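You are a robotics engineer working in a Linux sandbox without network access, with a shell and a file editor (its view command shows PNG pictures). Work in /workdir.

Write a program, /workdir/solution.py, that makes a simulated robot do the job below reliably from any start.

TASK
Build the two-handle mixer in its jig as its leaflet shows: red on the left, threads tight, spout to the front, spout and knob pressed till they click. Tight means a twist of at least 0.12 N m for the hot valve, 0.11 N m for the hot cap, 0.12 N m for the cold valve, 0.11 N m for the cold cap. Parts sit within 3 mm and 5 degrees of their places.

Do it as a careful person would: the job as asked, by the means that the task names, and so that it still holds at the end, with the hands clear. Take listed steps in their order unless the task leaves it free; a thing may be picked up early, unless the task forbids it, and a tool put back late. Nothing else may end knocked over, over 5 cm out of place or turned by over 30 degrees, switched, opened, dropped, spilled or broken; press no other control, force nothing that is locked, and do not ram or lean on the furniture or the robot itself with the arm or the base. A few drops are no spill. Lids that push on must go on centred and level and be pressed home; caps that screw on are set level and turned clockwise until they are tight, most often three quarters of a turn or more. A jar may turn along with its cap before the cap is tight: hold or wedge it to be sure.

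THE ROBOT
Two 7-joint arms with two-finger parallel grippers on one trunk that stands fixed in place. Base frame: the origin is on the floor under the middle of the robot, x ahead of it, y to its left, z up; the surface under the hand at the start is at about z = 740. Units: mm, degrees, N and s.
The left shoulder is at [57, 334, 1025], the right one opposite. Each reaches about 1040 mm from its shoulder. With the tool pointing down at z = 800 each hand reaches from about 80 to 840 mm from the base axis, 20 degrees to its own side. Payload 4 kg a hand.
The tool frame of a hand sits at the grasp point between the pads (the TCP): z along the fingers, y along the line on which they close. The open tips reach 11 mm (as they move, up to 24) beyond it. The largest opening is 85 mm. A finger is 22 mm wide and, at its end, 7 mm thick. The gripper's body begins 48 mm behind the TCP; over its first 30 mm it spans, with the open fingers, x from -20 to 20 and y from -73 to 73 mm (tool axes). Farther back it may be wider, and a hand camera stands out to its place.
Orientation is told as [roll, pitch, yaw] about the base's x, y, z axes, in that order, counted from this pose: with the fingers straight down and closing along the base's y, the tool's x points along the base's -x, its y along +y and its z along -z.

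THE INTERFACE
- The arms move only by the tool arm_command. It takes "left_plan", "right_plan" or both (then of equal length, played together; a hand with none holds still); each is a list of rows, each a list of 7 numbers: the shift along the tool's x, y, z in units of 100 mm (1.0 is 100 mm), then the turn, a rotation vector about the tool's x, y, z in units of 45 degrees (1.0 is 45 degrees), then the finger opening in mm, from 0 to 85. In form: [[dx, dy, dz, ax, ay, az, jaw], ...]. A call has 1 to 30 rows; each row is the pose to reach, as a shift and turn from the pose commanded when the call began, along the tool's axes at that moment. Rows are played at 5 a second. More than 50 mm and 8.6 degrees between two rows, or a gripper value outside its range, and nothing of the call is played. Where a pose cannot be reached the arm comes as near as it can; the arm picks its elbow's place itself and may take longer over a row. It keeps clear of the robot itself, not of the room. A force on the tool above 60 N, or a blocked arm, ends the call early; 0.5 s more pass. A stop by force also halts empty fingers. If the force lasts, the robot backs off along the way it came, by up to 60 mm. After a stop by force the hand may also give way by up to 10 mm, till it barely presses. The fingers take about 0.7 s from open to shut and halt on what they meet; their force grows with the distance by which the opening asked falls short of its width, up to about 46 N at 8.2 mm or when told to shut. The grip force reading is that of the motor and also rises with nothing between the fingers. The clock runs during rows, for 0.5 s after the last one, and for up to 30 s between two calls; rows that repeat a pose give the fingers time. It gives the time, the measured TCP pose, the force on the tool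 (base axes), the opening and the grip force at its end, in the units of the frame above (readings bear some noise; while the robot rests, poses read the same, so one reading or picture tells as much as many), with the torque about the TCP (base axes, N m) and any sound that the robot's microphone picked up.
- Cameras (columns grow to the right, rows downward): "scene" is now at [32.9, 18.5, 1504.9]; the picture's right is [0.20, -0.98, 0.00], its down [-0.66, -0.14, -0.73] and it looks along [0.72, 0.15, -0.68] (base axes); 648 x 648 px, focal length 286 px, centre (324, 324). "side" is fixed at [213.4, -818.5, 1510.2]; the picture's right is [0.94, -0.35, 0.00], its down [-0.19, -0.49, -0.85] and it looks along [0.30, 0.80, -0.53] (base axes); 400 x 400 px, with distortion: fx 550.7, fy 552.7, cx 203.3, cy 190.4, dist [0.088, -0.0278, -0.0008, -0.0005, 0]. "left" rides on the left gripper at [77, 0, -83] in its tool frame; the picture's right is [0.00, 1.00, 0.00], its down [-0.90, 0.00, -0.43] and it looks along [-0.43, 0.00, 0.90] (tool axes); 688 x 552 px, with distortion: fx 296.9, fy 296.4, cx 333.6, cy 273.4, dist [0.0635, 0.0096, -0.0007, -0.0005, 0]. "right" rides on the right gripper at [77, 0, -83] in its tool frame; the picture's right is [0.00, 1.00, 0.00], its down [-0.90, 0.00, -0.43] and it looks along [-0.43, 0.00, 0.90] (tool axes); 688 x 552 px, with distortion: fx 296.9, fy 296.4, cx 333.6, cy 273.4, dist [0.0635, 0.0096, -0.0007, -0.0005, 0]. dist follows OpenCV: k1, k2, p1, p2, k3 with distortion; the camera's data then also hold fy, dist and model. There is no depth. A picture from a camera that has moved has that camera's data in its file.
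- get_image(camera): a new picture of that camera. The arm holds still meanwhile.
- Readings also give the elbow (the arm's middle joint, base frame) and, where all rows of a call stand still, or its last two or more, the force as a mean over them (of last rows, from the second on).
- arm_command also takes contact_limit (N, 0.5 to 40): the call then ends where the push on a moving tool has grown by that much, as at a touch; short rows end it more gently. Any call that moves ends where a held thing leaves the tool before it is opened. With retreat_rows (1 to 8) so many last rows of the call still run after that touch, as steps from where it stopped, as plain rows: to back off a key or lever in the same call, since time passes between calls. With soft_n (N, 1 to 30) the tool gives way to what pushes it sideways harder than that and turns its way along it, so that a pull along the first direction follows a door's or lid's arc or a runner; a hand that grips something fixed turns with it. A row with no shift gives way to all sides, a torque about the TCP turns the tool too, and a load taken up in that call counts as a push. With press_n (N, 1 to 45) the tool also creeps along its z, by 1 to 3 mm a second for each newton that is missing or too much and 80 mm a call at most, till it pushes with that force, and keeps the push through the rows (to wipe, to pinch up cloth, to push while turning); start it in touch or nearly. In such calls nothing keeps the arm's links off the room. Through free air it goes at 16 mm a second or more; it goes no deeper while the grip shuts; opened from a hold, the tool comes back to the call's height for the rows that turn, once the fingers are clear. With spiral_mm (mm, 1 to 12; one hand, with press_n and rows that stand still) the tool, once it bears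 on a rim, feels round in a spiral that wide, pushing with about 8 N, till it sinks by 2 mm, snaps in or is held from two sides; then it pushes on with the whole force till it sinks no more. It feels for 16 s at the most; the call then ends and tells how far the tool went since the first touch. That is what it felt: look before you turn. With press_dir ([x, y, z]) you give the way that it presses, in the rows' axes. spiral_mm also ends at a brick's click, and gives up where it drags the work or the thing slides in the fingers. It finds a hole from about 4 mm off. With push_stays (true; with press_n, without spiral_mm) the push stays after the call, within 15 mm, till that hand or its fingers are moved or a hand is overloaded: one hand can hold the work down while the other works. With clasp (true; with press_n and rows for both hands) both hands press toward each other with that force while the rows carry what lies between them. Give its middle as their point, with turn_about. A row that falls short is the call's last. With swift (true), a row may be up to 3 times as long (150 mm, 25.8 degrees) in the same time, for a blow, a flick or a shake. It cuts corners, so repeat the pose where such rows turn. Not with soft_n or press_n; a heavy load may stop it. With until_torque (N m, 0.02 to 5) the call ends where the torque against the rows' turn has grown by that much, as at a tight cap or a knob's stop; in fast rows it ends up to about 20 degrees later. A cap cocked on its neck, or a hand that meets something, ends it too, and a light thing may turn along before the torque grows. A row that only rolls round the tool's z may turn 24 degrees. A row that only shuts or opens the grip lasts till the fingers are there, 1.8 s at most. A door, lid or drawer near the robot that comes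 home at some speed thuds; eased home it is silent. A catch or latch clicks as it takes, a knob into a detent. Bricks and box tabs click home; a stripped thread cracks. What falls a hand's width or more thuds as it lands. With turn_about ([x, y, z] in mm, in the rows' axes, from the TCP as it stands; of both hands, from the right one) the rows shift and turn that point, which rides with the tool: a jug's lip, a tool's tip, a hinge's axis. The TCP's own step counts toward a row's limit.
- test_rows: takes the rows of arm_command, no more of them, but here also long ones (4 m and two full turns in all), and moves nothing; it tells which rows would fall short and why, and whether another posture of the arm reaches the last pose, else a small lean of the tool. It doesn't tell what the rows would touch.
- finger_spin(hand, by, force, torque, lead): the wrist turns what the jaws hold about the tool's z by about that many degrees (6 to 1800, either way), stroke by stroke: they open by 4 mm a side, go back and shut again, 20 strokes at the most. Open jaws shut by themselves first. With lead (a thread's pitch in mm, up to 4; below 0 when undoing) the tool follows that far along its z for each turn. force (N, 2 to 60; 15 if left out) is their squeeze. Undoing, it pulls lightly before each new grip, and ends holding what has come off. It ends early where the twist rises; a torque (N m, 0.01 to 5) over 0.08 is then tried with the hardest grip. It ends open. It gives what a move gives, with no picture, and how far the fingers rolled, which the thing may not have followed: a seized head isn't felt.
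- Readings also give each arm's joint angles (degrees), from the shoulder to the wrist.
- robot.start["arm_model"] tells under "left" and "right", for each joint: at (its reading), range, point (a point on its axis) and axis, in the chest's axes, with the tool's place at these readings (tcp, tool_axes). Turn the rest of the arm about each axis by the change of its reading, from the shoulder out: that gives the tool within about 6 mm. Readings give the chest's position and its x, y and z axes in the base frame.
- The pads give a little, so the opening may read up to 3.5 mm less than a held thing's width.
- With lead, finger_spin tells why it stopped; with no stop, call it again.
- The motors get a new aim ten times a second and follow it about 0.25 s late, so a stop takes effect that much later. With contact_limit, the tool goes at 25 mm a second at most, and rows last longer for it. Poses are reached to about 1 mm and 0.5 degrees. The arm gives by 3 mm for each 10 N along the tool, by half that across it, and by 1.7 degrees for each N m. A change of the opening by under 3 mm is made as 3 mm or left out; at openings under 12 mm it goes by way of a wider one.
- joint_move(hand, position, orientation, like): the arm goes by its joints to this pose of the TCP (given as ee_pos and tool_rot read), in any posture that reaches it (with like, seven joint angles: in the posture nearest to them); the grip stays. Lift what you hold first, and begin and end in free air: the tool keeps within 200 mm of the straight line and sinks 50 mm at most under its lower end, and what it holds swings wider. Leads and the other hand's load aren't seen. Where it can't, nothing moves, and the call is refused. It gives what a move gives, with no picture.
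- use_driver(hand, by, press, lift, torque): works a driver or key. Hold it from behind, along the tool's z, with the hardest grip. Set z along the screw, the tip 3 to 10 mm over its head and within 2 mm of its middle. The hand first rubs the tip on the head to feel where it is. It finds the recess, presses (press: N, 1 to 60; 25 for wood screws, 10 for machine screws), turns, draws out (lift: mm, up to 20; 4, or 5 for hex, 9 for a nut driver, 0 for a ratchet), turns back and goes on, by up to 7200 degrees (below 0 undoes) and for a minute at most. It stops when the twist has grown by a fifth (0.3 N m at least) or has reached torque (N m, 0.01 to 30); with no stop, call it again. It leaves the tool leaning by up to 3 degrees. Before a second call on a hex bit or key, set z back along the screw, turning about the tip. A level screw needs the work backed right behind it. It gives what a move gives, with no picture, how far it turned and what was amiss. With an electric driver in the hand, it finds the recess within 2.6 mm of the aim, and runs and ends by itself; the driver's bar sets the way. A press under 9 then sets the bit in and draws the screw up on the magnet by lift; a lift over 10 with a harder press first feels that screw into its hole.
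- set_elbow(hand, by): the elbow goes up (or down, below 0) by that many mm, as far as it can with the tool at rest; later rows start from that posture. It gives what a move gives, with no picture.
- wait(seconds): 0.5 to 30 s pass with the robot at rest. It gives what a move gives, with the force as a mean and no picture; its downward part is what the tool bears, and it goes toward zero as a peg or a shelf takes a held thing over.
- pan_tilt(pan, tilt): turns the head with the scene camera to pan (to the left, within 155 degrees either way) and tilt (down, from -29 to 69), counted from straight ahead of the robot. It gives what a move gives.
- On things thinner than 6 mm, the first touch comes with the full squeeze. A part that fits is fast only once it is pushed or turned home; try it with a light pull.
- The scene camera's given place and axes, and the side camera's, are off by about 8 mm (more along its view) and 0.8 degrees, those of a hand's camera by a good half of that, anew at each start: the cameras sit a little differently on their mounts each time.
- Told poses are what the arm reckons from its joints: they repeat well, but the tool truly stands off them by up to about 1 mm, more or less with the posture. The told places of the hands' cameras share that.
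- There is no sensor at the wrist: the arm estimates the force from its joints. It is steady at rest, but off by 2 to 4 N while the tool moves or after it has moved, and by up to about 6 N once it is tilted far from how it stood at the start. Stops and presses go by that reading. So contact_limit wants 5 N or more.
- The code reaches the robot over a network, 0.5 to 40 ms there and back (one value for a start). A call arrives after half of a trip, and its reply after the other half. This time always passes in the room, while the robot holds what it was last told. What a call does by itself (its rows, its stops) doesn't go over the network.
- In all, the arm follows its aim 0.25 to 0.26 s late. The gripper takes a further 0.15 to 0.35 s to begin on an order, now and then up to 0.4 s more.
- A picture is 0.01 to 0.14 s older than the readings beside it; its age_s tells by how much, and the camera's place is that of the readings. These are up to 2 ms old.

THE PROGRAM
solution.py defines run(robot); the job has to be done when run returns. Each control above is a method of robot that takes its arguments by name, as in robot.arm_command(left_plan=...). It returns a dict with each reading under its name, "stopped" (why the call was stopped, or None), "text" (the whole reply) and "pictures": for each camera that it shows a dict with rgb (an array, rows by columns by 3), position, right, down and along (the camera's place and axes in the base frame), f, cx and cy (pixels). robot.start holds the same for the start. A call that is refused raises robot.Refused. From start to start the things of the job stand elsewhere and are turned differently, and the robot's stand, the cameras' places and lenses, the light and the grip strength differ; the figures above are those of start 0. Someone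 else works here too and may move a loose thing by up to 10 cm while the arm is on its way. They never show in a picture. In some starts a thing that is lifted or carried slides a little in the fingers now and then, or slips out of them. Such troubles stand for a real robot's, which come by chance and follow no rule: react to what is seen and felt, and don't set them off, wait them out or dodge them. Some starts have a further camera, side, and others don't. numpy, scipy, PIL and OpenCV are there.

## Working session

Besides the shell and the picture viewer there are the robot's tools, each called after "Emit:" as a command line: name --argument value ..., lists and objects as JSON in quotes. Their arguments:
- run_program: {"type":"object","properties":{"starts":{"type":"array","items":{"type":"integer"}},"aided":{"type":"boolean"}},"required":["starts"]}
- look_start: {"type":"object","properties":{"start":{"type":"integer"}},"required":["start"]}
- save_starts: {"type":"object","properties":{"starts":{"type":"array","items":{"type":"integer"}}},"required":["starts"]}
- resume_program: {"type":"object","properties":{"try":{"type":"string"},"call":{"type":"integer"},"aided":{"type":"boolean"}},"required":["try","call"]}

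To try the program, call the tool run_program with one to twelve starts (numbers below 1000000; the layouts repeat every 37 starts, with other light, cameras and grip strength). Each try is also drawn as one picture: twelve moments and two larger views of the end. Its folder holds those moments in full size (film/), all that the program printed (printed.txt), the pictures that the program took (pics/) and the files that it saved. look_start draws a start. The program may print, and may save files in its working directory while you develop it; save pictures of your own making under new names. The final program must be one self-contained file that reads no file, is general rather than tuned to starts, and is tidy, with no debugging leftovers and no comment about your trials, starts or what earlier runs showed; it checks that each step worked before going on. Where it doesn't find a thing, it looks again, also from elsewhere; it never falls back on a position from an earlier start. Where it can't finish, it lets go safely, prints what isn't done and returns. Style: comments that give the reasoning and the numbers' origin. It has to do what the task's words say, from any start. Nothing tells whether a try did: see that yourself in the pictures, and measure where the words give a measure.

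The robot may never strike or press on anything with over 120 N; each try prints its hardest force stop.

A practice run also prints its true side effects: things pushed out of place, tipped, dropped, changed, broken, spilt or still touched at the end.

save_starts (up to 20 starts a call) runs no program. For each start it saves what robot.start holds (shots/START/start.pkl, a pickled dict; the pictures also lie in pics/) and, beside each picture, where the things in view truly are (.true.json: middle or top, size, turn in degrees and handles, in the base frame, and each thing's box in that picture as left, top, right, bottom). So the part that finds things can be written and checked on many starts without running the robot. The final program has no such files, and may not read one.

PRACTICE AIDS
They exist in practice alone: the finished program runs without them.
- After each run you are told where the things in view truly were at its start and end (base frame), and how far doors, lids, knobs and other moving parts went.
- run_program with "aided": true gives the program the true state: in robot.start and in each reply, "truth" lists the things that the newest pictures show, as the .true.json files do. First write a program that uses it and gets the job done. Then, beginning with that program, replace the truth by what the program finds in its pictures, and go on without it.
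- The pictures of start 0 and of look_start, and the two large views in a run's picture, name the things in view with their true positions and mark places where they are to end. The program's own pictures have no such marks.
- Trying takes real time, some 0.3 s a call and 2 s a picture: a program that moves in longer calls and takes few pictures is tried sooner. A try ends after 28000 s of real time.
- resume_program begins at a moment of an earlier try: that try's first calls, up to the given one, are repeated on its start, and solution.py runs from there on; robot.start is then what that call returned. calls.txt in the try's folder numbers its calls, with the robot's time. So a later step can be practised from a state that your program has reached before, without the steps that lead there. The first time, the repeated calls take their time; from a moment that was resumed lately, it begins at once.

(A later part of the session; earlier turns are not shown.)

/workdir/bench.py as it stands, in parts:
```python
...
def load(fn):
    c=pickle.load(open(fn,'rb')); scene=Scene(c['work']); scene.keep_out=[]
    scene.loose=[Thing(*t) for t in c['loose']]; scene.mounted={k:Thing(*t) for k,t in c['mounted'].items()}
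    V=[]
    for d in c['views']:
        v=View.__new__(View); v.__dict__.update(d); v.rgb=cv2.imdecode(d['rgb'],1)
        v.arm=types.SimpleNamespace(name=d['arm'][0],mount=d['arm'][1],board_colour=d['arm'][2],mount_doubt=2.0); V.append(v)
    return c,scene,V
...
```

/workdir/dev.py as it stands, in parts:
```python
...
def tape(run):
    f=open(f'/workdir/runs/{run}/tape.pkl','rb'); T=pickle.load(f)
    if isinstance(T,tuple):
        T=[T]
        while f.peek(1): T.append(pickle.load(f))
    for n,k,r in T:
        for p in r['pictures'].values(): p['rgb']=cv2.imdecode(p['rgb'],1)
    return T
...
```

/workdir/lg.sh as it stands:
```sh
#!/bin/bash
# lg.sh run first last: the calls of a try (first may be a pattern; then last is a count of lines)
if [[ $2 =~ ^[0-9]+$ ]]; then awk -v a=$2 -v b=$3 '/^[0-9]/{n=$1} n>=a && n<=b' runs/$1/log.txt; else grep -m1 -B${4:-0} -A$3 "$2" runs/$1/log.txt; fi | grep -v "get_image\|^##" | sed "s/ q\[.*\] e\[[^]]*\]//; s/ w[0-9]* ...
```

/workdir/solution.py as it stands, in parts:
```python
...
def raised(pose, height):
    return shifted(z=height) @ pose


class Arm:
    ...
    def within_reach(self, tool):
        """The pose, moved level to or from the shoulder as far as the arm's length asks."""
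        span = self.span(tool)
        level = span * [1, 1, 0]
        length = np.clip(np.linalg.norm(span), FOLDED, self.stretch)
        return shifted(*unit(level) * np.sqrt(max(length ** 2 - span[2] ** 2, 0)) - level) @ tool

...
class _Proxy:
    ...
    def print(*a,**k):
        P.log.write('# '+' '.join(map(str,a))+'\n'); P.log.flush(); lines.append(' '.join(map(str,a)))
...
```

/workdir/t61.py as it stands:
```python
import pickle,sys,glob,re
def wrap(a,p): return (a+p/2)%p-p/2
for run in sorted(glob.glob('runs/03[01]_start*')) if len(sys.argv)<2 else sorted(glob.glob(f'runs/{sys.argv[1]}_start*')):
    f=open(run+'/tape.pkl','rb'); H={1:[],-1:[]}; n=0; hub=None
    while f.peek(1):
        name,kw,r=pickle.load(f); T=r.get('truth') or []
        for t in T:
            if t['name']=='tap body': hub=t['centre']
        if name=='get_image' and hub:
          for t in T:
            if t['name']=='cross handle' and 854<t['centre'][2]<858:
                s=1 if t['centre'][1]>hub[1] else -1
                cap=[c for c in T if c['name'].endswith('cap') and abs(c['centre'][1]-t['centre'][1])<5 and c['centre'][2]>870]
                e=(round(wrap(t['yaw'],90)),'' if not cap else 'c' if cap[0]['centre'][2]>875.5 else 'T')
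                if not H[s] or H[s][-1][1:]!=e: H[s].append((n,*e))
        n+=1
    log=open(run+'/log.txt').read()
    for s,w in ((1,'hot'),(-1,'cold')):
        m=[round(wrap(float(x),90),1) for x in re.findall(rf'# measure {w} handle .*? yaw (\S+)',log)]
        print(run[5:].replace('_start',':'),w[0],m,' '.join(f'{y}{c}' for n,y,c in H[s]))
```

Emit:
run_program --starts '[1,7,8,9,11,13,14,17,22]' --aided true

```text
start 1: the program ran to its end; ended at 2370 s after 809 calls; force stops 0; side effects: none; picture: runs/033_start1/film.png
truly, at the start (base frame, mm): bell shroud middle [554.0, 229.0, 769.0], turned 16.0 degrees; cross handle middle [675.0, 160.0, 760.0], turned -90.0 degrees; bell shroud middle [585.0, -215.0, 769.0], turned -90.0 degrees; cross handle middle [675.0, -160.0, 760.0], turned -90.0 degrees; spout ring middle [714.0, 344.0, 757.0], turned 137.0 degrees; waste rod middle [780.0, -150.0, 797.0], turned -90.0 degrees; hot valve middle [539.0, -130.0, 761.0], turned -122.0 degrees; hot cap middle [611.0, 386.0, 747.0], turned -16.0 degrees; cold valve middle [585.0, -140.0, 784.0], turned -90.0 degrees; cold cap middle [585.0, -290.0, 757.0], turned -90.0 degrees; swan spout middle [790.0, 187.0, 834.0], turned -179.0 degrees; rod knob middle [680.0, -260.0, 760.0], turned -90.0 degrees; tap body middle [657.0, 0.0, 793.0], turned -90.0 degrees; tap board middle [690.0, 0.0, 763.0], turned -90.0 degrees
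truly, at the end (base frame, mm): bell shroud middle [650.0, 52.0, 825.0], turned -116.0 degrees; cross handle middle [650.0, 51.0, 856.0], turned -180.0 degrees; bell shroud middle [650.0, -51.0, 825.0], turned 59.0 degrees; cross handle middle [650.0, -50.0, 856.0], turned 177.0 degrees; spout ring middle [714.0, 346.0, 756.0], turned 136.0 degrees; waste rod middle [713.0, -3.0, 754.0], turned -9.0 degrees; hot valve middle [650.0, 52.0, 842.0], turned 124.0 degrees; hot cap middle [650.0, 52.0, 874.0], turned 111.0 degrees; cold valve middle [650.0, -50.0, 842.0], turned 91.0 degrees; cold cap middle [650.0, -50.0, 874.0], turned 91.0 degrees; swan spout middle [789.0, 187.0, 834.0], turned -179.0 degrees; rod knob middle [679.0, -264.0, 760.0], turned -93.0 degrees
Not done: rod, knob, ring, spout. | cpu 908s 341MB

start 7: the program ran to its end; ended at 1162 s after 544 calls; force stops 0; side effects: none; picture: runs/033_start7/film.png
truly, at the start (base frame, mm): bell shroud middle [622.0, 383.0, 769.0], turned -84.0 degrees; cross handle middle [710.0, 281.0, 760.0], turned 17.0 degrees; bell shroud middle [635.0, -65.0, 769.0], turned -90.0 degrees; cross handle middle [740.0, -53.0, 760.0], turned -74.0 degrees; spout ring middle [706.0, 435.0, 758.0], turned -90.0 degrees; waste rod middle [830.0, 0.0, 797.0], turned -90.0 degrees; hot valve middle [635.0, 290.0, 784.0], turned -90.0 degrees; hot cap middle [564.0, 379.0, 747.0], turned 123.0 degrees; cold valve middle [635.0, 10.0, 784.0], turned -90.0 degrees; cold cap middle [635.0, -140.0, 757.0], turned -90.0 degrees; swan spout middle [840.0, 336.0, 834.0], turned -180.0 degrees; rod knob middle [733.0, -123.0, 757.0], turned -75.0 degrees; tap body middle [707.0, 150.0, 793.0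], turned -90.0 degrees
truly, at the end (base frame, mm): bell shroud middle [701.0, 201.0, 825.0], turned 104.0 degrees; cross handle middle [701.0, 201.0, 856.0], turned -90.0 degrees; bell shroud middle [701.0, 99.0, 825.0], turned 172.0 degrees; cross handle middle [700.0, 99.0, 856.0], turned -91.0 degrees; spout ring middle [701.0, 150.0, 814.0], turned 113.0 degrees; waste rod middle [735.0, 150.0, 836.0], turned -3.0 degrees; hot valve middle [701.0, 201.0, 842.0], turned 110.0 degrees; hot cap middle [701.0, 201.0, 874.0], turned -23.0 degrees; cold valve middle [700.0, 99.0, 842.0], turned 159.0 degrees; cold cap middle [700.0, 99.0, 874.0], turned -177.0 degrees; swan spout middle [658.0, 150.0, 893.0], turned -90.0 degrees; rod knob middle [735.0, 150.0, 886.0], turned -142.0 degrees
The mixer is built. | cpu 152s 330MB

start 8: the program ran to its end; ended at 1792 s after 705 calls; force stops 0; side effects: none; picture: runs/033_start8/film.png
truly, at the start (base frame, mm): bell shroud middle [534.0, 274.0, 769.0], turned -172.0 degrees; cross handle middle [613.0, 192.0, 760.0], turned -33.0 degrees; bell shroud middle [535.0, -215.0, 769.0], turned -90.0 degrees; cross handle middle [615.0, -132.0, 760.0], turned -108.0 degrees; spout ring middle [622.0, 292.0, 758.0], turned -85.0 degrees; waste rod middle [730.0, -150.0, 797.0], turned -90.0 degrees; hot valve middle [486.0, -89.0, 761.0], turned -74.0 degrees; hot cap middle [460.0, 297.0, 747.0], turned -117.0 degrees; cold valve middle [535.0, -140.0, 784.0], turned -90.0 degrees; cold cap middle [535.0, -290.0, 757.0], turned -90.0 degrees; swan spout middle [740.0, 187.0, 834.0], turned -179.0 degrees; rod knob middle [610.0, -250.0, 757.0], turned -137.0 degrees; tap body middle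 [607.0, 0.0, 793.0], turned -90.0 degrees; tap board middle [640.0, 0.0, 763.0], turned -90.0 degrees
truly, at the end (base frame, mm): bell shroud middle [600.0, 51.0, 825.0], turned 42.0 degrees; cross handle middle [600.0, 52.0, 856.0], turned 176.0 degrees; bell shroud middle [600.0, -50.0, 825.0], turned -139.0 degrees; cross handle middle [600.0, -51.0, 856.0], turned 1.0 degrees; spout ring middle [622.0, 292.0, 758.0], turned -85.0 degrees; waste rod middle [540.0, 239.0, 754.0], turned -172.0 degrees; hot valve middle [600.0, 52.0, 842.0], turned 135.0 degrees; hot cap middle [600.0, 52.0, 874.0], turned -101.0 degrees; cold valve middle [600.0, -50.0, 842.0], turned 91.0 degrees; cold cap middle [600.0, -50.0, 874.0], turned -169.0 degrees; swan spout middle [738.0, 187.0, 834.0], turned -177.0 degrees; rod knob middle [609.0, -249.0, 757.0], turned 137.0 degrees; microfibre cloth middle [709.0, -482.0, 760.0], its own corners [[682.0, -383.0, 743.0], [689.0, -522.0, 742.0], [677.0, -576.0, 767.0], [800.0, -371.0, 742.0]], 31% lying open
Not done: rod, knob, ring, spout. | cpu 415s 338MB

start 9: the program ran to its end; ended at 1352 s after 609 calls; force stops 0; side effects: none; picture: runs/033_start9/film.png
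truly, at the start (base frame, mm): bell shroud middle [591.0, 264.0, 769.0], turned 47.0 degrees; cross handle middle [675.0, 160.0, 760.0], turned -90.0 degrees; bell shroud middle [585.0, -215.0, 769.0], turned -90.0 degrees; cross handle middle [675.0, -160.0, 760.0], turned -90.0 degrees; spout ring middle [699.0, 335.0, 758.0], turned -25.0 degrees; waste rod middle [780.0, -150.0, 797.0], turned -90.0 degrees; hot valve middle [588.0, 2.0, 761.0], turned 95.0 degrees; hot cap middle [520.0, 334.0, 752.0], turned 90.0 degrees; cold valve middle [585.0, -140.0, 784.0], turned -90.0 degrees; cold cap middle [585.0, -290.0, 757.0], turned -90.0 degrees; swan spout middle [790.0, 187.0, 834.0], turned -179.0 degrees; rod knob middle [672.0, -253.0, 757.0], turned -87.0 degrees; tap body middle [657.0, 0.0, 793.0], turned -90.0 degrees
truly, at the end (base frame, mm): bell shroud middle [650.0, 51.0, 825.0], turned 75.0 degrees; cross handle middle [650.0, 50.0, 856.0], turned 180.0 degrees; bell shroud middle [650.0, -52.0, 825.0], turned 107.0 degrees; cross handle middle [650.0, -51.0, 856.0], turned 90.0 degrees; spout ring middle [650.0, 0.0, 814.0], turned -163.0 degrees; waste rod middle [684.0, -1.0, 836.0], turned -55.0 degrees; hot valve middle [650.0, 51.0, 842.0], turned -166.0 degrees; hot cap middle [650.0, 51.0, 874.0], turned 117.0 degrees; cold valve middle [650.0, -51.0, 842.0], turned -119.0 degrees; cold cap middle [650.0, -51.0, 874.0], turned 103.0 degrees; swan spout middle [608.0, 0.0, 893.0], turned -91.0 degrees; rod knob middle [684.0, -1.0, 886.0], turned 179.0 degrees
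The mixer is built. | cpu 215s 428MB

start 11: the program ran to its end; ended at 1292 s after 533 calls; force stops 0; side effects: none; picture: runs/033_start11/film.png
truly, at the start (base frame, mm): bell shroud middle [464.0, 342.0, 765.0], turned 76.0 degrees; cross handle middle [625.0, 210.0, 760.0], turned -90.0 degrees; bell shroud middle [535.0, -165.0, 769.0], turned -90.0 degrees; cross handle middle [646.0, -115.0, 760.0], turned 47.0 degrees; spout ring middle [630.0, 356.0, 758.0], turned -111.0 degrees; waste rod middle [730.0, -100.0, 797.0], turned -90.0 degrees; hot valve middle [529.0, 52.0, 761.0], turned 130.0 degrees; hot cap middle [464.0, 247.0, 752.0], turned -92.0 degrees; cold valve middle [535.0, -90.0, 784.0], turned -90.0 degrees; cold cap middle [535.0, -240.0, 757.0], turned -90.0 degrees; swan spout middle [740.0, 236.0, 834.0], turned -180.0 degrees; rod knob middle [640.0, -198.0, 757.0], turned 91.0 degrees; tap body middle [607.0, 50.0, 793.0], turned -90.0 degrees; tap board middle [640.0, 50.0, 763.0], turned -90.0 degrees; microfibre cloth middle [709.0, -433.0, 760.0], its own corners [[682.0, -333.0, 743.0], [689.0, -473.0, 742.0], [677.0, -526.0, 767.0], [800.0, -321.0, 742.0]], 31% lying open
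truly, at the end (base frame, mm): bell shroud middle [600.0, -2.0, 825.0], turned 74.0 degrees; cross handle middle [600.0, 100.0, 856.0], turned -180.0 degrees; bell shroud middle [600.0, 101.0, 825.0], turned -121.0 degrees; cross handle middle [600.0, -2.0, 856.0], turned 0.0 degrees; spout ring middle [630.0, 356.0, 758.0], turned -111.0 degrees; waste rod middle [730.0, -100.0, 797.0], turned -90.0 degrees; hot valve middle [600.0, 100.0, 842.0], turned -170.0 degrees; hot cap middle [290.0, 251.0, 752.0], turned -38.0 degrees; cold valve middle [600.0, -2.0, 842.0], turned 28.0 degrees; cold cap middle [535.0, -240.0, 757.0], turned -90.0 degrees; swan spout middle [739.0, 236.0, 834.0], turned -179.0 degrees; rod knob middle [640.0, -199.0, 757.0], turned 91.0 degrees; microfibre cloth middle [709.0, -433.0, 760.0], its own corners [[682.0, -333.0, 743.0], [689.0, -473.0, 742.0], [677.0, -526.0, 767.0], [800.0, -321.0, 742.0]], 31% lying open
Not done: hot cap, cold cap, rod, knob, ring, spout. | cpu 262s 342MB

start 13: the program ran to its end; ended at 1695 s after 719 calls; force stops 0; side effects: none; picture: runs/033_start13/film.png
truly, at the start (base frame, mm): bell shroud middle [568.0, 243.0, 766.0], turned -82.0 degrees; cross handle middle [709.0, 214.0, 760.0], turned 33.0 degrees; bell shroud middle [635.0, -165.0, 769.0], turned -90.0 degrees; cross handle middle [725.0, -110.0, 760.0], turned -90.0 degrees; spout ring middle [780.0, 367.0, 758.0], turned -101.0 degrees; waste rod middle [830.0, -100.0, 797.0], turned -90.0 degrees; hot valve middle [540.0, -32.0, 751.0], turned -52.0 degrees; hot cap middle [669.0, 398.0, 753.0], turned -68.0 degrees; cold valve middle [635.0, -90.0, 784.0], turned -90.0 degrees; cold cap middle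 [635.0, -240.0, 757.0], turned -90.0 degrees; swan spout middle [840.0, 236.0, 834.0], turned -180.0 degrees; rod knob middle [730.0, -210.0, 760.0], turned -90.0 degrees; tap body middle [707.0, 50.0, 793.0], turned -90.0 degrees
truly, at the end (base frame, mm): bell shroud middle [700.0, 100.0, 825.0], turned 169.0 degrees; cross handle middle [701.0, 100.0, 856.0], turned 90.0 degrees; bell shroud middle [700.0, -2.0, 825.0], turned -135.0 degrees; cross handle middle [700.0, -2.0, 856.0], turned -92.0 degrees; spout ring middle [780.0, 367.0, 758.0], turned -101.0 degrees; waste rod middle [736.0, 50.0, 837.0], turned -78.0 degrees; hot valve middle [701.0, 100.0, 842.0], turned 148.0 degrees; hot cap middle [701.0, 100.0, 874.0], turned 179.0 degrees; cold valve middle [700.0, -2.0, 842.0], turned -110.0 degrees; cold cap middle [700.0, -2.0, 874.0], turned -134.0 degrees; swan spout middle [840.0, 236.0, 834.0], turned -179.0 degrees; rod knob middle [702.0, 50.0, 816.0], turned -14.0 degrees
Not done: knob, ring, spout. | cpu 312s 340MB

start 14: the program ran to its end; ended at 1558 s after 742 calls; force stops 0; side effects: none; picture: runs/033_start14/film.png
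truly, at the start (base frame, mm): bell shroud middle [597.0, 233.0, 769.0], turned -48.0 degrees; cross handle middle [709.0, 175.0, 760.0], turned -172.0 degrees; bell shroud middle [635.0, -215.0, 769.0], turned -90.0 degrees; cross handle middle [725.0, -160.0, 760.0], turned -90.0 degrees; spout ring middle [755.0, 326.0, 758.0], turned 56.0 degrees; waste rod middle [830.0, -150.0, 797.0], turned -90.0 degrees; hot valve middle [595.0, -1.0, 761.0], turned -117.0 degrees; hot cap middle [558.0, 293.0, 747.0], turned 130.0 degrees; cold valve middle [635.0, -140.0, 784.0], turned -90.0 degrees; cold cap middle [635.0, -290.0, 757.0], turned -90.0 degrees; swan spout middle [840.0, 187.0, 834.0], turned -179.0 degrees; rod knob middle [720.0, -273.0, 757.0], turned -88.0 degrees; tap body middle [707.0, 0.0, 793.0], turned -90.0 degrees; tap board middle [740.0, 0.0, 763.0], turned -90.0 degrees
truly, at the end (base frame, mm): bell shroud middle [700.0, 51.0, 825.0], turned -142.0 degrees; cross handle middle [700.0, 51.0, 856.0], turned -180.0 degrees; bell shroud middle [700.0, -51.0, 825.0], turned -138.0 degrees; cross handle middle [699.0, -51.0, 856.0], turned -90.0 degrees; spout ring middle [700.0, 0.0, 814.0], turned -66.0 degrees; waste rod middle [734.0, 0.0, 836.0], turned 22.0 degrees; hot valve middle [700.0, 51.0, 842.0], turned 92.0 degrees; hot cap middle [700.0, 51.0, 874.0], turned -87.0 degrees; cold valve middle [700.0, -51.0, 842.0], turned -50.0 degrees; cold cap middle [700.0, -51.0, 874.0], turned -142.0 degrees; swan spout middle [658.0, -1.0, 893.0], turned -89.0 degrees; rod knob middle [734.0, 0.0, 886.0], turned -47.0 degrees
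The mixer is built. | cpu 235s 441MB

start 17: the program ran to its end; ended at 1541 s after 738 calls; force stops 0; side effects: none; picture: runs/033_start17/film.png
truly, at the start (base frame, mm): bell shroud middle [562.0, 290.0, 765.0], turned -81.0 degrees; cross handle middle [738.0, 245.0, 760.0], turned 169.0 degrees; bell shroud middle [635.0, -165.0, 769.0], turned -90.0 degrees; cross handle middle [725.0, -110.0, 760.0], turned -90.0 degrees; spout ring middle [803.0, 376.0, 758.0], turned -150.0 degrees; waste rod middle [830.0, -100.0, 797.0], turned -90.0 degrees; hot valve middle [624.0, 136.0, 761.0], turned -53.0 degrees; hot cap middle [678.0, 354.0, 757.0], turned 73.0 degrees; cold valve middle [635.0, -90.0, 784.0], turned -90.0 degrees; cold cap middle [635.0, -240.0, 757.0], turned -90.0 degrees; swan spout middle [840.0, 237.0, 834.0], turned -179.0 degrees; rod knob middle [732.0, -225.0, 757.0], turned 84.0 degrees
truly, at the end (base frame, mm): bell shroud middle [700.0, 100.0, 825.0], turned 159.0 degrees; cross handle middle [700.0, 101.0, 856.0], turned 89.0 degrees; bell shroud middle [699.0, -1.0, 825.0], turned -52.0 degrees; cross handle middle [699.0, -1.0, 856.0], turned -91.0 degrees; spout ring middle [700.0, 50.0, 814.0], turned 154.0 degrees; waste rod middle [734.0, 49.0, 836.0], turned -29.0 degrees; hot valve middle [700.0, 101.0, 842.0], turned 118.0 degrees; hot cap middle [700.0, 101.0, 874.0], turned -61.0 degrees; cold valve middle [700.0, -1.0, 842.0], turned -170.0 degrees; cold cap middle [700.0, -1.0, 874.0], turned 120.0 degrees; swan spout middle [657.0, 50.0, 893.0], turned -91.0 degrees; rod knob middle [734.0, 49.0, 886.0], turned 156.0 degrees
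The mixer is built. | cpu 240s 421MB

start 22: the program ran to its end; ended at 1619 s after 713 calls; force stops 0; side effects: none; picture: runs/033_start22/film.png
truly, at the start (base frame, mm): bell shroud middle [491.0, 274.0, 759.0], turned 81.0 degrees; cross handle middle [703.0, 255.0, 760.0], turned 100.0 degrees; bell shroud middle [585.0, -165.0, 769.0], turned -90.0 degrees; cross handle middle [676.0, -94.0, 760.0], turned -130.0 degrees; spout ring middle [694.0, 412.0, 748.0], turned -111.0 degrees; waste rod middle [780.0, -100.0, 797.0], turned -90.0 degrees; hot valve middle [640.0, 227.0, 761.0], turned 51.0 degrees; hot cap middle [563.0, 274.0, 757.0], turned 15.0 degrees; cold valve middle [585.0, -90.0, 784.0], turned -90.0 degrees; cold cap middle [585.0, -240.0, 757.0], turned -90.0 degrees; swan spout middle [790.0, 236.0, 834.0], turned -180.0 degrees; rod knob middle [680.0, -210.0, 760.0], turned -90.0 degrees; tap body middle [657.0, 50.0, 793.0], turned -90.0 degrees; tap board middle [690.0, 50.0, 763.0], turned -90.0 degrees
truly, at the end (base frame, mm): bell shroud middle [651.0, 101.0, 825.0], turned -63.0 degrees; cross handle middle [651.0, 101.0, 856.0], turned 89.0 degrees; bell shroud middle [651.0, -1.0, 825.0], turned -61.0 degrees; cross handle middle [650.0, -1.0, 856.0], turned 179.0 degrees; spout ring middle [651.0, 50.0, 814.0], turned 168.0 degrees; waste rod middle [684.0, 50.0, 836.0], turned -6.0 degrees; hot valve middle [651.0, 101.0, 842.0], turned 140.0 degrees; hot cap middle [651.0, 101.0, 874.0], turned -138.0 degrees; cold valve middle [650.0, -1.0, 842.0], turned -130.0 degrees; cold cap middle [650.0, -1.0, 874.0], turned 172.0 degrees; swan spout middle [608.0, 51.0, 893.0], turned -91.0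 degrees; rod knob middle [684.0, 50.0, 886.0], turned 127.0 degrees
The mixer is built. | cpu 332s 339MB
```

```bash
cd /workdir; for s in 1 7 8 9 11 13 14 17 22; do echo "== $s"; grep -E "^# (DROP|[a-z ]+: |plan .*False|Stopped|Traceback)" runs/033_start$s/log.txt | cut -c1-130; done
```

```text
== 1
# hot valve: the part slipped out of the fingers
# DROP shroud 7 11 [ -32.9 -134.4  175.9]
# cold shroud: the part slipped out of the fingers
# cold shroud: the cold shroud isn't where it was
# DROP handle 18 21 [  3.1 -64.8 166.8]
# cold handle: the part slipped out of the fingers
# plan cold handle False left 4.3 [739.  -48.9 760.4] 0 lean 16 16
# DROP rod 5 5 [  -4.3 -180.8  136.2]
# rod: the part slipped out of the fingers
# plan rod False right 6.8 [ 718.9 -183.1  753.9] 88 lean 2 0
# rod: the part slipped out of the fingers
# rod: the rod isn't on its seat
# rod: the hands can't get at the rod
# rod: the hands can't get at the rod
# rod: the hands can't get at the rod
# rod: the rod isn't between the fingers
# rod: the rod isn't between the fingers
# plan rod False right 7.7 [ 863.5 -153.8  752.4] 102 lean 37 37
# rod: the rod isn't between the fingers
# rod: the hands can't get at the rod
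# rod: the hands can't get at the rod
# Traceback (most recent call last):
# Stopped: gave up on the rod.
== 7
# hot cap: the hot cap isn't between the fingers
# DROP rod 3 5 [  43.5 -164.   134.8]
# rod: the part slipped out of the fingers
== 8
# DROP hot valve 19 22 [-22.2  48.5 124.8]
# hot valve: the part slipped out of the fingers
# DROP handle 3 8 [  15.2 -132.6  140.3]
# cold handle: the part slipped out of the fingers
# DROP rod 4 5 [  24.1 -177.9  136.2]
# rod: the part slipped out of the fingers
# plan rod False right 6.0 [ 617.4 -131.4  753.9] 88 lean 24 24
# plan rod False left 8.3 [721.  -39.  753.9] 88 lean 12 10
# rod: the part slipped out of the fingers
# plan rod False right 7.4 [708.9 -26.7 753.9] 88 lean 16 16
# plan rod False right 7.6 [539.7 239.7 751.6] 88 lean 24 24
# rod: the rod isn't on its seat
# plan rod False right 15.8 [661.5  -5.8 753.9] 88 lean 60 60
# rod: the part slipped out of the fingers
# plan rod False right 14.3 [657.3  -2.  753.9] 88 lean 45 45
# rod: the rod isn't between the fingers
# plan rod False left 8.6 [662.1   1.1 753.9] 88 lean 32 32
# rod: the rod isn't between the fingers
# plan rod False left 8.3 [646.6 -11.2 753.9] 88 lean 0 0
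# rod: the part slipped out of the fingers
# plan rod False left 8.2 [704.   83.9 753.9] 88 lean 12 10
# Traceback (most recent call last):
# Stopped: gave up on the rod.
== 9
# cold valve: the part slipped out of the fingers
# hot shroud: the part slipped out of the fingers
# hot shroud: the part slipped out of the fingers
# DROP spout 4 5 [ 20.8 145.3 139. ]
# spout: the part slipped out of the fingers
== 11
# DROP cold valve 22 26 [ -7.1 -62.  121.5]
# cold valve: the part slipped out of the fingers
# plan cold valve False right 4.0 [631.   36.5 817.5] 90 lean 0 0
# cold valve: the cold valve isn't between the fingers
# DROP hot cap 11 27 [-107.8  153.1  170.2]
# hot cap: the part slipped out of the fingers
# hot cap: the hot cap isn't where it was
# hot cap: the hot cap isn't where it was
# hot cap: the hot cap isn't where it was
# hot cap: the hot cap wasn't found
# hot cap: the hot cap isn't where it was
# hot cap: the hot cap isn't where it was
# hot cap: the hot cap isn't where it was
# hot cap: the hot cap wasn't found
# Traceback (most recent call last):
# Stopped: gave up on the hot cap.
== 13
# DROP hot valve 14 17 [-27.4  14.8 131.1]
# hot valve: the part slipped out of the fingers
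# DROP handle 7 10 [  2.2  97.9 167.9]
# hot handle: the part slipped out of the fingers
# DROP handle 2 9 [  23.8 -161.8  115.7]
# cold handle: the part slipped out of the fingers
# DROP hot cap 20 23 [ -6.5  99.3 155.6]
# hot cap: the part slipped out of the fingers
# cold cap: the part slipped out of the fingers
# DROP knob 13 14 [ 33.8 -23.7 170.8]
# knob: the part slipped out of the fingers
# knob: the knob isn't where it was
# knob: the knob wasn't found
# knob: the knob wasn't found
# Traceback (most recent call last):
# Stopped: gave up on the knob.
== 14
# DROP cold valve 1 9 [ -65.9 -141.3  100.5]
# cold valve: the part slipped out of the fingers
# DROP shroud 13 22 [-49.9 136.3 175.5]
# hot shroud: the part slipped out of the fingers
# DROP hot cap 1 13 [-145.   294.2   77.6]
# hot cap: the part slipped out of the fingers
# DROP rod 1 5 [  98.  -157.6  137. ]
# rod: the part slipped out of the fingers
# rod: the part slipped out of the fingers
# DROP knob 3 25 [  21.3 -281.7  129.9]
# knob: the part slipped out of the fingers
# DROP spout 2 5 [ 75.4 144.5 140.3]
# spout: the part slipped out of the fingers
== 17
# DROP shroud 1 13 [ -65.7 -217.8   97.7]
# cold shroud: the part slipped out of the fingers
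# DROP hot cap 15 18 [ -6.2 102.5 156.7]
# hot cap: the part slipped out of the fingers
# DROP cold cap 9 13 [ -28.  -149.2  146.5]
# cold cap: the part slipped out of the fingers
# DROP rod 1 5 [  98.6 -161.5  133.4]
# rod: the part slipped out of the fingers
# plan knob False right 4.0 [ 731.8 -223.9  758.2] 90 lean 0 0
# DROP knob 16 19 [-73.  -73.9 107.5]
# knob: the part slipped out of the fingers
# knob: the knob isn't where it was
# plan knob False right 4.6 [626.4 -18.7 758.1] 88 lean 2 0
# DROP spout 1 5 [104.2 144.4 140.4]
# spout: the part slipped out of the fingers
== 22
# DROP shroud 2 14 [ -63.8 -215.6  124. ]
# cold shroud: the part slipped out of the fingers
# hot handle: no clear way for the left hand
# hot handle: no clear way for the left hand
# hot handle: no clear way for the left hand
# DROP rod 5 5 [  -4.2 -180.4  136.1]
# rod: the part slipped out of the fingers
# DROP knob 13 18 [ 29.  -95.7 165.8]
# knob: the part slipped out of the fingers
# plan knob False right 10.4 [835.3 -24.3 760.2] 180 lean 60 30
# ring: the part slipped out of the fingers
# ring: the ring isn't between the fingers
```

```bash
cd /workdir && ./lg.sh 033_start22 "no clear way" 45 12; cat src/d_scene.py | sed -n 95,231p
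```

```text
231 L c15 [684.3,257.5,832.7] [-15.3,0.0,83.0] F[0.4,0.8,1.8] T-0.15 g85.1 
233 L c21 [703.0,255.6,834.2] [0.1,0.0,-142.1] F[-0.5,0.0,3.4] T0.13 g85.1 
# plan hot handle True left 2.8 [703.9 254.8 760. ] 0 lean 5 5
235 L c4 [701.9,249.8,818.1] [0.3,5.0,-123.3] F[-0.4,0.4,1.4] T-0.15 g48.3 
# before 0.47 [-0. -0. 0.]
237 L c1 [701.9,251.7,799.7] [-0.3,5.1,-122.9] F[0.3,1.5,1.1] T-0.15 g48.3 
238 L c3 feel [702.8,252.9,778.0] [-0.3,5.1,-122.8] F[0.1,0.1,3.1] T0.01 g48.3 
239 L c1 [703.5,253.4,779.0] [0.2,4.9,-122.8] F[2.2,0.8,2.3] T-0.06 g32.3 
240 L c3 [703.2,253.4,811.8] [0.1,4.9,-122.9] F[0.9,2.0,0.6] T-0.12 g32.3 
# hot handle: no clear way for the left hand
241 L c3 [702.9,253.5,832.3] [0.1,4.9,-122.9] F[-0.3,2.2,-1.3] T-0.12 g32.3 
242 L c5 [703.2,254.1,812.5] [0.2,5.0,-122.8] F[1.3,2.8,1.9] T0.04 g32.3 
243 L c4 feel [703.2,252.9,779.0] [0.1,4.9,-122.9] F[-2.1,0.3,6.8] T0.18 g32.3 
# lower 1.2
244 L c1 [703.5,252.8,779.0] [0.0,4.9,-122.9] F[-0.6,0.0,2.9] T0.23 g32.3 
245 L c1 [703.6,252.9,778.8] [0.0,4.8,-122.9] F[0.2,1.4,2.7] T-0.31 g33.3 
246 L c1 [703.2,252.6,778.4] [-0.2,4.9,-122.9] F[-0.2,0.8,2.1] T-0.39 g35.5 
247 L c1 [704.2,253.6,778.5] [-0.2,4.9,-122.9] F[0.1,1.7,0.9] T-0.18 g39.7 
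248 L c1 [704.2,253.6,778.5] [-0.2,4.9,-122.9] F[0.1,1.8,1.0] T-0.19 g65.6 
249 L c3 [702.1,249.7,818.0] [-0.1,4.9,-122.9] F[0.6,1.1,-0.9] T-0.2 g65.6 
250 L c30 [620.5,175.9,892.5] [-6.4,-37.5,53.1] F[2.3,3.5,0.4] T-0.16 g85.1 
251 L c2 [615.1,170.9,894.7] [4.4,-39.9,36.1] F[2.1,2.2,0.9] T-0.01 g85.1 
253 L c11 [703.9,254.8,939.9] [0.0,0.1,82.8] F[-0.3,-0.8,-0.7] T-0.21 g85.1 
255 L c26 [661.2,322.2,922.6] [16.8,-18.6,-99.8] F[0.9,-1.7,1.0] T0.16 g85.1 
257 L c20 [684.7,259.7,830.4] [-10.6,10.6,127.1] F[-0.2,2.3,1.3] T-0.12 g85.1 
259 L c17 [684.3,259.8,831.5] [15.3,-0.1,-96.6] F[1.1,0.9,1.3] T-0.09 g85.1 
# plan hot handle True left 3.4 [704. 256.7 759.4] 0 lean 5 5
# hot handle: no clear way for the left hand
261 L c1 [684.3,259.4,831.6] [15.3,-0.1,-96.8] F[1.8,0.7,0.5] T-0.15 g85.1 
262 L c5 [673.9,260.7,870.2] [15.3,0.0,-96.8] F[1.5,1.3,1.5] T-0.24 g85.1 
263 L c12 [684.7,259.1,830.8] [-0.2,14.8,173.1] F[1.5,0.4,1.6] T0.22 g85.1 
265 L c14 [687.4,282.6,827.0] [16.6,-19.0,-99.4] F[0.0,-0.7,1.8] T0.0 g85.1 
# plan hot handle True left 3.3 [703.9 256.5 760.3] 0 lean 5 5
267 L c30 [698.5,251.1,886.6] [-2.3,-3.6,70.8] F[0.0,2.4,0.3] T-0.08 g48.3 
268 L c4 [701.0,251.8,818.6] [0.1,-5.0,56.9] F[0.5,1.6,2.2] T-0.04 g48.3 
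# before 0.51 [-0.1 0.1 0.1]
270 L c1 [701.3,253.2,800.5] [0.0,-5.0,57.9] F[0.5,1.2,1.2] T-0.15 g48.3 
271 L c3 feel [703.1,254.7,777.1] [0.1,-5.0,57.9] F[1.1,1.8,1.6] T0.12 g48.3 
272 L c1 [703.1,254.6,778.5] [0.0,-4.9,57.9] F[0.4,1.0,2.5] T-0.09 g32.3 
273 L c3 [702.5,254.7,812.7] [0.1,-5.0,57.9] F[0.8,2.6,-1.1] T-0.32 g32.3 
# hot handle: no clear way for the left hand
274 L c3 [702.8,255.0,832.4] [0.0,-5.0,57.9] F[-0.8,1.2,-1.7] T-0.26 g32.3 
275 L c5 [703.1,256.1,814.6] [0.0,-5.0,57.9] F[1.4,0.7,-0.6] T-0.17 g32.3 
276 L c4 feel [703.1,256.4,778.4] [0.0,-5.0,57.4] F[-0.1,2.0,2.9] T0.12 g32.3 
# lower 0.3
277 L c1 [702.8,256.4,778.3] [0.0,-4.8,57.4] F[0.9,1.0,2.6] T-0.19 g32.6 
278 L c1 [702.6,256.4,778.1] [0.0,-4.7,57.4] F[1.2,-0.1,2.9] T0.04 g33.3 
    return (corners[:, 2] - scene.floor(corners, margin=8)).min()


def room_gauge(arm, scene, load):
    """A function that tells how much room the hand and its load have at a pose. The floor counts
    half, to pass over small parts that have been moved. load: in the tool's frame."""
    points = scene.obstacles()
    boxes, nearest = hand_boxes(max(arm.jaw, arm.gap)), cKDTree(points)

    def room(tool):
        least = min(hand_clearance(tool, boxes, points), floor_clearance(scene, tool, boxes) / 2)
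        if load:
            cloud = apply(tool, load.cloud)
            least = min(least, (cloud[:, 2].min() - scene.work[2, 3]) / 2,
                        nearest.query(cloud, distance_upper_bound=AMPLE)[0].min())
        return least

    return room


def travel(arm, scene, goal, load=None):
    """Up, across and down to the goal, as low as is clear of everything."""
    start, room = arm.aim, room_gauge(arm, scene, load)

    def clear(tool):
        """12 mm of room on the way; near its ends, about as much as they have themselves."""
        return room(tool) > min(12, *(
            there - 3 + np.abs(apply(tool, [CAMERA_IN_TOOL, Z]) - ends).max() / 10
            for ends, there in limits))

    def passable(*legs):
        return all(clear(arm.within_reach(pose)) for leg in legs for pose in arm.way(*leg, 12))

    def out_from(end):
        """The end itself, or a pose farther back if the hand is under something there."""
        outs = (backed_off(end, back) for back in (0, 40, 80))
        return next((out for out in outs if passable((out, raised(out, 100)), (end, out))), end)

    limits = [(apply(end, [CAMERA_IN_TOOL, Z]), room(end)) for end in (start, goal)]
    first, last = out_from(start), out_from(goal)
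    for height in np.arange(min(first[2, 3], last[2, 3], HIGHEST_WAY - 1), HIGHEST_WAY, 15):
        up, over = (arm.within_reach(raised(end, max(height - end[2, 3], 0))) for end in (first, last))
        if passable((up, over), (first, up), (over, last)):
            break
    else:
        raise Trouble(f"no clear way for the {arm.name} hand")
    stops = [start, first, up, over, last, goal]
    arm.sweep([pose for a, b in itertools.pairwise(stops) if np.abs(a - b).max() > 1e-6
               for pose in arm.way(a, b, 30 if load else ROW_SHIFT)])


def viewpoints(arms, scene, point, distance, count, subject=None):
    """Up to count poses of one arm that aim at the point from well different directions.
    The camera sees the tool's axis from 50 mm beyond the TCP on, between the open fingers."""
    points, boxes = scene.obstacles(), hand_boxes(OPEN)
    screens = scene.things(subject) if subject else []
    options = []
    for arm in arms:
        back = unit((arm.shoulder - point) * [1, 1, 0])
        for lean, around in [(0, 0), (15, 0)] + list(itertools.product((25, 40), (-50, 0, 50))):
            tip = lean * np.cross(Z, apply(turned(Z, around), back))
            for roll in range(-135, 136, 45):
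                for farther in (0, 40, 80, 120)[:4 if subject else 1]:
                    tool = backed_off(tool_pose(point, heading(-back) + roll, tip), distance + farther)
                    cost = arm.effort(tool) + lean / 40 + np.linalg.norm(point - arm.shoulder) / 100
                    if (cost < np.inf and hand_clearance(tool, boxes, points) >= AMPLE
                            and floor_clearance(scene, tool, boxes) > AMPLE):
                        eye = apply(tool, CAMERA_IN_TOOL)
                        cost += farther / 50 + scene.staleness(tool)
                        if subject:
                            cost += 8 * screened(subject.sample, eye, screens).mean()
                        options.append((cost, arm, tool, unit(eye - point)))
                        break
    chosen = []
    while options and len(chosen) < count:
        chosen.append(min(options, key=lambda option: option[0] + sum(
            3 * np.exp(-(angle(option[3], other[3]) / 30) ** 2) for other in chosen)))
        options = [option for option in options
                   if option[1] is chosen[0][1] and option is not chosen[-1]]
    return [(arm, tool) for _, arm, tool, _ in chosen]


def calibrate(arm, scene, views):
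    """Fit the camera's place on the hand, and the board's place on the table, to the fixtures
    in the views. Returns how well the ports fit in the end."""
    work = scene.work
    board = apply(work, np.mgrid[-80:160:10, -300:300:10, :1].reshape(3, -1).T)
    arm.board_colour = np.median(np.vstack(
        [view.sample(view.rgb, view.project(board[view.shows(board)])) for view in views]), 0)
    spread = np.array([3, 3, 6, 0.5, 0.5, 0.5, 20, 20, 2])

    def frame(x):
        return work @ shifted(*x[6:8]) @ turned(Z, x[8])

    def mount(x):
        return shifted(*x[:3]) @ turned(x[3:6])

    def to_camera(x, view):
        return inv(view.told @ mount(x)) @ frame(x)

    def update(x):
        arm.mount, scene.work = mount(x), frame(x)
        return scene.work

    def misses(x):
        return np.r_[x / spread, np.ravel([view.pixels(apply(to_camera(x, view), point)) - seen
                                           for view, point, seen in sightings]) / 2]

    # The small round fixtures, each sought by itself, bring the fit near; all edges finish it.
    x = np.zeros(len(spread))
    for reach in (40, 14):
        sightings = []
        for view, mark in itertools.product(views, scene.fixed[:6]):
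            if view.shows(mark.centre, 20):
                (score,), (pose,) = slide(mark.shape, mark.pose[None], [view], reach)
                if score > 0.2:
                    sightings.append((view, mark.shape.centre, view.project(mark.at(pose).centre)))
        x = least_squares(misses, x, loss="soft_l1", x_scale=spread).x
        update(x)
    solve(scene.fixtures.values(), views, to_camera, x, spread, (4, 3, 3, 2, 1.5, 1.5), update,
          scene.fixed + scene.keep_out)
    arm.mount_doubt = 2.0
    return min(agreement(port, views, scene.fixed) for port in scene.fixed[:2])


def track(scene, views, load=()):
    """Refit the work frame: the board is loose, and the arm's reckoning errs with its posture."""
    work = scene.work
    centred = [thing for thing in scene.mounted.values() if thing.kind.endswith(("valve", "cap"))]

    def frame(x):
        return work @ shifted(*x[:2]) @ turned(Z, x[2])

    x = solve([*scene.fixtures.values(), *centred], views,
              lambda x, view: inv(view.camera) @ frame(x), np.zeros(3), (1, 1, 0.05),
              (5, 3, 2, 1.5), frame, scene.things() + list(load))
    scene.work = frame(x)
```

```bash
cd /workdir && python t61.py 033 2>&1 | tail -30; ./lg.sh 033_start8 "plan hot handle" 22
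```

```text
033:1 h [1.3] 0 0c 0T
033:1 c [-2.0] -3 -3c -3T
033:11 h [2.1] 0
033:11 c [0.1] 0
033:13 h [1.6] 0 0c -1T 0T
033:13 c [-1.2] -1 -1c -2T
033:14 h [2.5, 0.9] 0 0c 0T
033:14 c [-1.2, -0.3] 0 0c -1T 0T
033:17 h [2.1, -0.5] 0 -1 -1c -1T
033:17 c [-1.6, -2.2] -1 -1c -1T
033:22 h [-1.3, -1.5] -1 0 0c -1c -1T
033:22 c [-1.6, 0.5] 0 -1 -1c -1T
033:7 h [0.2, -2.4] 0 0c -1T 0T -1T 0T
033:7 c [0.4, -0.9] 0 0c -1T 0T -1T
033:8 h [-1.6] -4 -4c -4T
033:8 c [1.4] 1 1c 1T
033:9 h [1.8, -0.2] 0 0c 0T
033:9 c [1.5, 0.8] 1 0 0c 1c 0T
# plan hot handle True left 2.5 [613.3 192.2 760.5] 0 lean 0 0
245 L c4 [613.0,192.9,815.6] [0.1,0.1,-77.2] F[-1.5,-0.4,-0.8] T0.17 g48.4 
# before 0.56 [-0. -0.1 -0. ]
247 L c1 [612.8,192.5,798.0] [0.1,0.1,-77.3] F[-1.8,-0.3,-1.8] T0.15 g48.4 
248 L c3 feel [613.3,192.6,776.7] [0.1,0.1,-77.3] F[0.1,-1.0,-0.5] T0.16 g48.4 
249 L c1 [613.1,192.5,777.0] [0.1,0.1,-77.3] F[-0.3,-1.3,0.0] T0.15 g32.4 
250 L c3 [612.9,191.5,811.3] [0.1,0.1,-77.4] F[-0.6,-1.4,-1.6] T0.13 g32.4 
251 L c24 [601.3,51.3,910.7] [0.0,0.0,135.1] F[-1.2,-0.1,-2.3] T0.12 g32.4 
# in hand [38.4 38.4] 0 [-0. 0. -0.4] [-0. -0. 0.]
253 L c1 [599.1,50.3,907.0] [0.0,-0.1,135.1] F[-0.2,0.2,-2.1] T0.11 g32.4 
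254 L c4 feel [600.1,51.3,873.1] [-0.1,0.0,135.2] F[0.9,0.9,2.7] T0.09 g32.4 
# lower 0.5
255 L c1 [600.2,51.3,873.1] [0.0,-0.1,135.2] F[0.3,1.3,-0.1] T0.1 g32.4 
256 L c1 [600.4,51.0,873.1] [0.1,0.0,135.2] F[-0.3,1.2,-1.6] T0.12 g32.8 
257 L c1 [600.6,51.1,873.6] [0.0,-0.1,134.8] F[-0.2,1.1,0.3] T0.19 g32.8 
258 L c1 [600.3,50.8,872.2] [0.0,-0.2,134.9] F[-1.4,1.5,-1.7] T0.2 g39.2 
259 L c1 [600.2,50.3,873.0] [0.0,-0.2,134.9] F[-0.4,-0.3,-0.8] T0.17 g65.2 
260 L c3 [600.3,50.6,913.1] [0.0,-0.2,134.9] F[-0.8,-1.8,-1.0] T0.14 g65.2 
# measure hot handle 0.2 0.49 off [0.1 0.1] yaw -1.6 [599.8 -0.2]
262 L c12 [342.2,429.0,989.5] [0.3,0.1,179.7] F[-1.4,0.9,1.0] T0.16 g65.2 
```

```bash
cd /workdir && cat replay.py; cat t56.py; sed -n 1,95p src/d_scene.py
```

```text
import sys,os,pickle,copy,io
run=sys.argv[1]; os.makedirs('/tmp/rp_'+run,exist_ok=True); os.chdir('/tmp/rp_'+run)
G={'__name__':'old'}; exec(open(f'/workdir/runs/{run}/solution.py').read(),G); np=G['np']
def plain(t): return (t.kind,t.pose)
def pv(v): return dict(rgb=G['cv2'].imencode('.png',v.rgb)[1],told=v.told,tool=v.tool,opening=v.opening,focal=v.focal,middle=v.middle,distortion=v.distortion,size=v.size,truth=v.truth,n=v.n,arm=(v.arm.name,v.arm.mount,v.arm.board_colour))
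def look(self):
    r=self.call("get_image",camera=self.name); v=G['View'](r["pictures"][self.name],self); v.truth=r.get('truth'); v.n=self.robot.n-1; return v
G['Arm'].look=look
count={}
def dump(what,arg,scene,views):
    key=(what,len(scene.mounted)); count[key]=count.get(key,0)+1
    if count[key]>(3 if what=='search' else 4): return
    pickle.dump(dict(what=what,arg=arg,work=scene.work,loose=[plain(t) for t in scene.loose],mounted={k:plain(t) for k,t in scene.mounted.items()},views=[pv(v) for v in views]),open(f'/workdir/v/cases/{run}_{what}_{views[-1].n:04d}.pkl','wb'))
    if (what=='search' and count[key]==3 and len(scene.mounted)==11) or (what=='reloc' and count[key]==4 and len(scene.mounted)==8): raise SystemExit('enough')
s0,r0=G['search'],G['relocate']
def search(kinds,scene,views): dump('search',list(kinds),scene,views); return s0(kinds,scene,views)
def relocate(part,scene,views): dump('reloc',plain(part),scene,views); return r0(part,scene,views)
G['search'],G['relocate']=search,relocate
f=open(f'/workdir/runs/{run}/tape.pkl','rb'); T=[]
while f.peek(1): T.append(pickle.load(f))
class R:
    class Refused(Exception): pass
    def __getattr__(s,n): raise SystemExit('end of tape')
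call0=G['Arm'].call
def call(self,control,**a):
    rows=a.get(self.name+'_plan')
    nxt=T[self.robot.n][1].get(self.name+'_plan') if self.robot.n<len(T) else None
    if rows and (nxt is None or np.shape(nxt)!=np.shape(rows) or np.abs(np.subtract(nxt,rows)).max()>0.02): print('refused',self.robot.n,np.round(rows[0],3).tolist(),flush=True); raise G['Trouble']('refused')
    return call0(self,control,**a)
G['Arm'].call=call
G['_RESUME']=('x',0); G['_unpack']=lambda fn,n:T
G['run'](R())
exec(open('stage.py').read())
def lying2(scene,x,y,yaw):
    p=scene.work@shifted(x,y,3.9)@turned(Z,yaw)@turned(Y,88.3)@shifted(z=-47.5)
    return settled(Thing('rod',p,SHAPES['lying rod']),scene)
for hub in ((700,50),(600,-50)):
    for x,y in ((-80,-40),(80,-160),(70,-20),(150,-220)):
        arms,scene,st=stage('rod',hub); out=[]; t0=time.time()
        for yaw in range(0,360,60):
            part=lying2(scene,x,y,yaw); scene.loose=[part]
            if cKDTree(scene.obstacles(part)).query(part.cloud)[0].min()<1.5: out.append('x'); continue
            plan,direct=plan_step(arms,scene,part,st,arms)
            out.append(plan and f"{'D' if direct else 'F'}{plan.arm.name[0]}{plan.cost:.1f} g{plan.grip.low} {lean(plan.take@plan.grasp)}/{lean(plan.put@plan.grasp)} z{plan.put[2,3]-750:.0f}")
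        print(hub,x,y,out,f'{time.time()-t0:.0f}s',flush=True)


# ------------------------------------------------------------------------------------------
# What stands where, and how near the hand may come to it.
# ------------------------------------------------------------------------------------------
AMPLE = 15.0  # a clearance beyond this is no better
HIGHEST_WAY = 1030.0  # keeps the wrist under the shelf, which hangs at z = 1390


def find_board(view):
    """The work frame from the head's picture, to about 15 mm, or None. The board is the one
    large thing on the table that is bluer than the grey room (blue to red: 1.45 times)."""
    cell = 5.0
    ratio = (view.rgb[..., 2] + 3.0) / (view.rgb[..., 0] + 3.0)
    blue = np.pad((ratio > 1.25 * np.median(ratio))[1:-1, 1:-1], 1)  # nothing beyond the border
    grid = np.stack(np.meshgrid(np.arange(200, 1150, cell), np.arange(-800, 800, cell), [0.0],
                                indexing="ij"), -1)[:, :, 0]
    size = ((BOARD_HIGH - BOARD_LOW) / cell).astype(int)
    best, work = 0.7, None  # the parts on it hide up to a fifth of it
    for yaw in range(-30, 31):
        plane = shifted(z=TABLE_TOP + BOARD_THICKNESS) @ turned(Z, yaw)
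        votes = view.sample(blue, view.project(apply(plane, grid))).astype(float)
        share = ndimage.gaussian_filter(ndimage.uniform_filter(votes, size, mode="constant"), 2)
        if share.max() > best:
            middle = grid[np.unravel_index(share.argmax(), share.shape)]
            best, work = share.max(), plane @ shifted(*middle[:2] - (BOARD_LOW + BOARD_HIGH) / 2)
    return work


class Scene:
    def __init__(self, work):
        self.work = work
        self.loose = []  # in the base frame
        # Till the tall spout is found, it is taken to point every way from its stand.
        self.keep_out = [Thing("spout", work @ shifted(*SPOUT_STAND) @ turned(Z, turn))
                         for turn in range(0, 360, 45)]
        # In the work frame, so that they go along if the board slides:
        self.board = Thing("board", np.eye(4), BOARD)
        self.fixtures = {name: Thing(name, np.eye(4), shape) for name, shape in FIXTURES.items()}
        self.mounted = {}
        # What has failed in the present step: parts that a closer look didn't bear out, and poses
        # of the hand.
        self.mirages, self.tried = [], []

    def placed(self, *things):
        return [thing.at(self.work @ thing.pose) for thing in things]

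    @property
    def fixed(self):
        return self.placed(*self.fixtures.values(), *self.mounted.values())

    def things(self, but=None):
        return [thing for thing in self.fixed + self.loose if not but or thing.tag is not but.tag]

    def obstacles(self, but=None):
        if any(thing.kind == "spout" for thing in self.loose):
            self.keep_out = []
        clouds = [thing.cloud for thing in self.things(but) + self.keep_out]
        return np.vstack(clouds + [apply(self.work, LEAFLET)])

    def staleness(self, tool):
        """A cost on poses like those that have failed, so that a new attempt differs."""
        return sum(1.5 * np.exp(-(np.abs((tool - old) @ [*CAMERA_IN_TOOL, 1]).max() / 30) ** 2)
                   for old in self.tried)

    def floor(self, points, margin=0.0):
        """The height of the board or of the table under the points."""
        xy = apply(inv(self.work), points)[..., :2]
        on_board = ((xy > BOARD_LOW - margin) & (xy < BOARD_HIGH + margin)).all(-1)
        return self.work[2, 3] - BOARD_THICKNESS * ~on_board


CORNERS = np.array(list(itertools.product((0, 1), repeat=3)))


def box_corners(boxes):
    return boxes[:, CORNERS, (0, 1, 2)].reshape(-1, 3)


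def hand_clearance(tool, boxes, points):
    """The least distance from the hand to the points, up to AMPLE."""
    local = tool[:3, :3].T @ points.T - (tool[:3, 3] @ tool[:3, :3])[:, None]
    local[1] = np.abs(local[1])
    least = AMPLE
    for low, high in boxes:
        near = local[:, (local[2] > low[2] - least) & (local[2] < high[2] + least)
                     & (local[0] > low[0] - least) & (local[0] < high[0] + least)]
        outside = np.maximum(low[:, None] - near, near - high[:, None]).clip(0)
        least = np.sqrt((outside * outside).sum(0).min(initial=least ** 2))
    return least


def floor_clearance(scene, tool, boxes):
    corners = apply(tool, box_corners(both_halves(boxes)))
    return (corners[:, 2] - scene.floor(corners, margin=8)).min()
```

```bash
cd /workdir && cat > rp2.py <<'E'
# replay a try offline; hook(G) installs probes
import sys,os,pickle
def replay(run,hook):
    os.makedirs('/tmp/rp_'+run,exist_ok=True); os.chdir('/tmp/rp_'+run)
    G={'__name__':'old'}; exec(open(f'/workdir/runs/{run}/solution.py').read(),G); np=G['np']
    f=open(f'/workdir/runs/{run}/tape.pkl','rb'); T=[]
    while f.peek(1): T.append(pickle.load(f))
    class R:
        class Refused(Exception): pass
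        def __getattr__(s,n): raise SystemExit('end of tape')
    G['_RESUME']=('x',0); G['_unpack']=lambda fn,n:T
    hook(G); G['run'](R())
E
cat > /tmp/q.py <<'E'
from rp2 import *
def hook(G):
    t0=G['_travel']; np=G['np']
    def tr(arm,scene,goal,load=None):
        try: return t0(arm,scene,goal,load)
        except G['Trouble'] as e:
            if 'no clear' not in str(e): raise
            room=G['room_gauge'](arm,scene,load); raised=G['raised']
            for name,end in (('start',arm.aim),('goal',goal)):
                print(name,end[:3,3],[round(room(arm.within_reach(raised(end,h)))) for h in range(0,230,10)])
                print(name,'back',[round(room(G['backed_off'](end,h))) for h in range(0,90,10)])
            print([(t.kind,t.centre) for t in scene.loose])
            raise SystemExit
    G['_travel']=tr
replay('033_start22',hook)
E
PYTHONPATH=. timeout 500 python /tmp/q.py 2>&1 | tail -12
```

```text
Traceback (most recent call last):
  File "/tmp/q.py", line 15, in <module>
    replay('033_start22',hook)
    ~~~~~~^^^^^^^^^^^^^^^^^^^^
  File "/workdir/rp2.py", line 5, in replay
    G={'__name__':'old'}; exec(open(f'/workdir/runs/{run}/solution.py').read(),G); np=G['np']
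                          ~~~~^^^^^^^^^^^^^^^^^^^^^^^^^^^^^^^^^^^^^^^^^^^^^^^^^^^
  File "<string>", line 6, in <module>
ModuleNotFoundError: No module named 'cv2'
```

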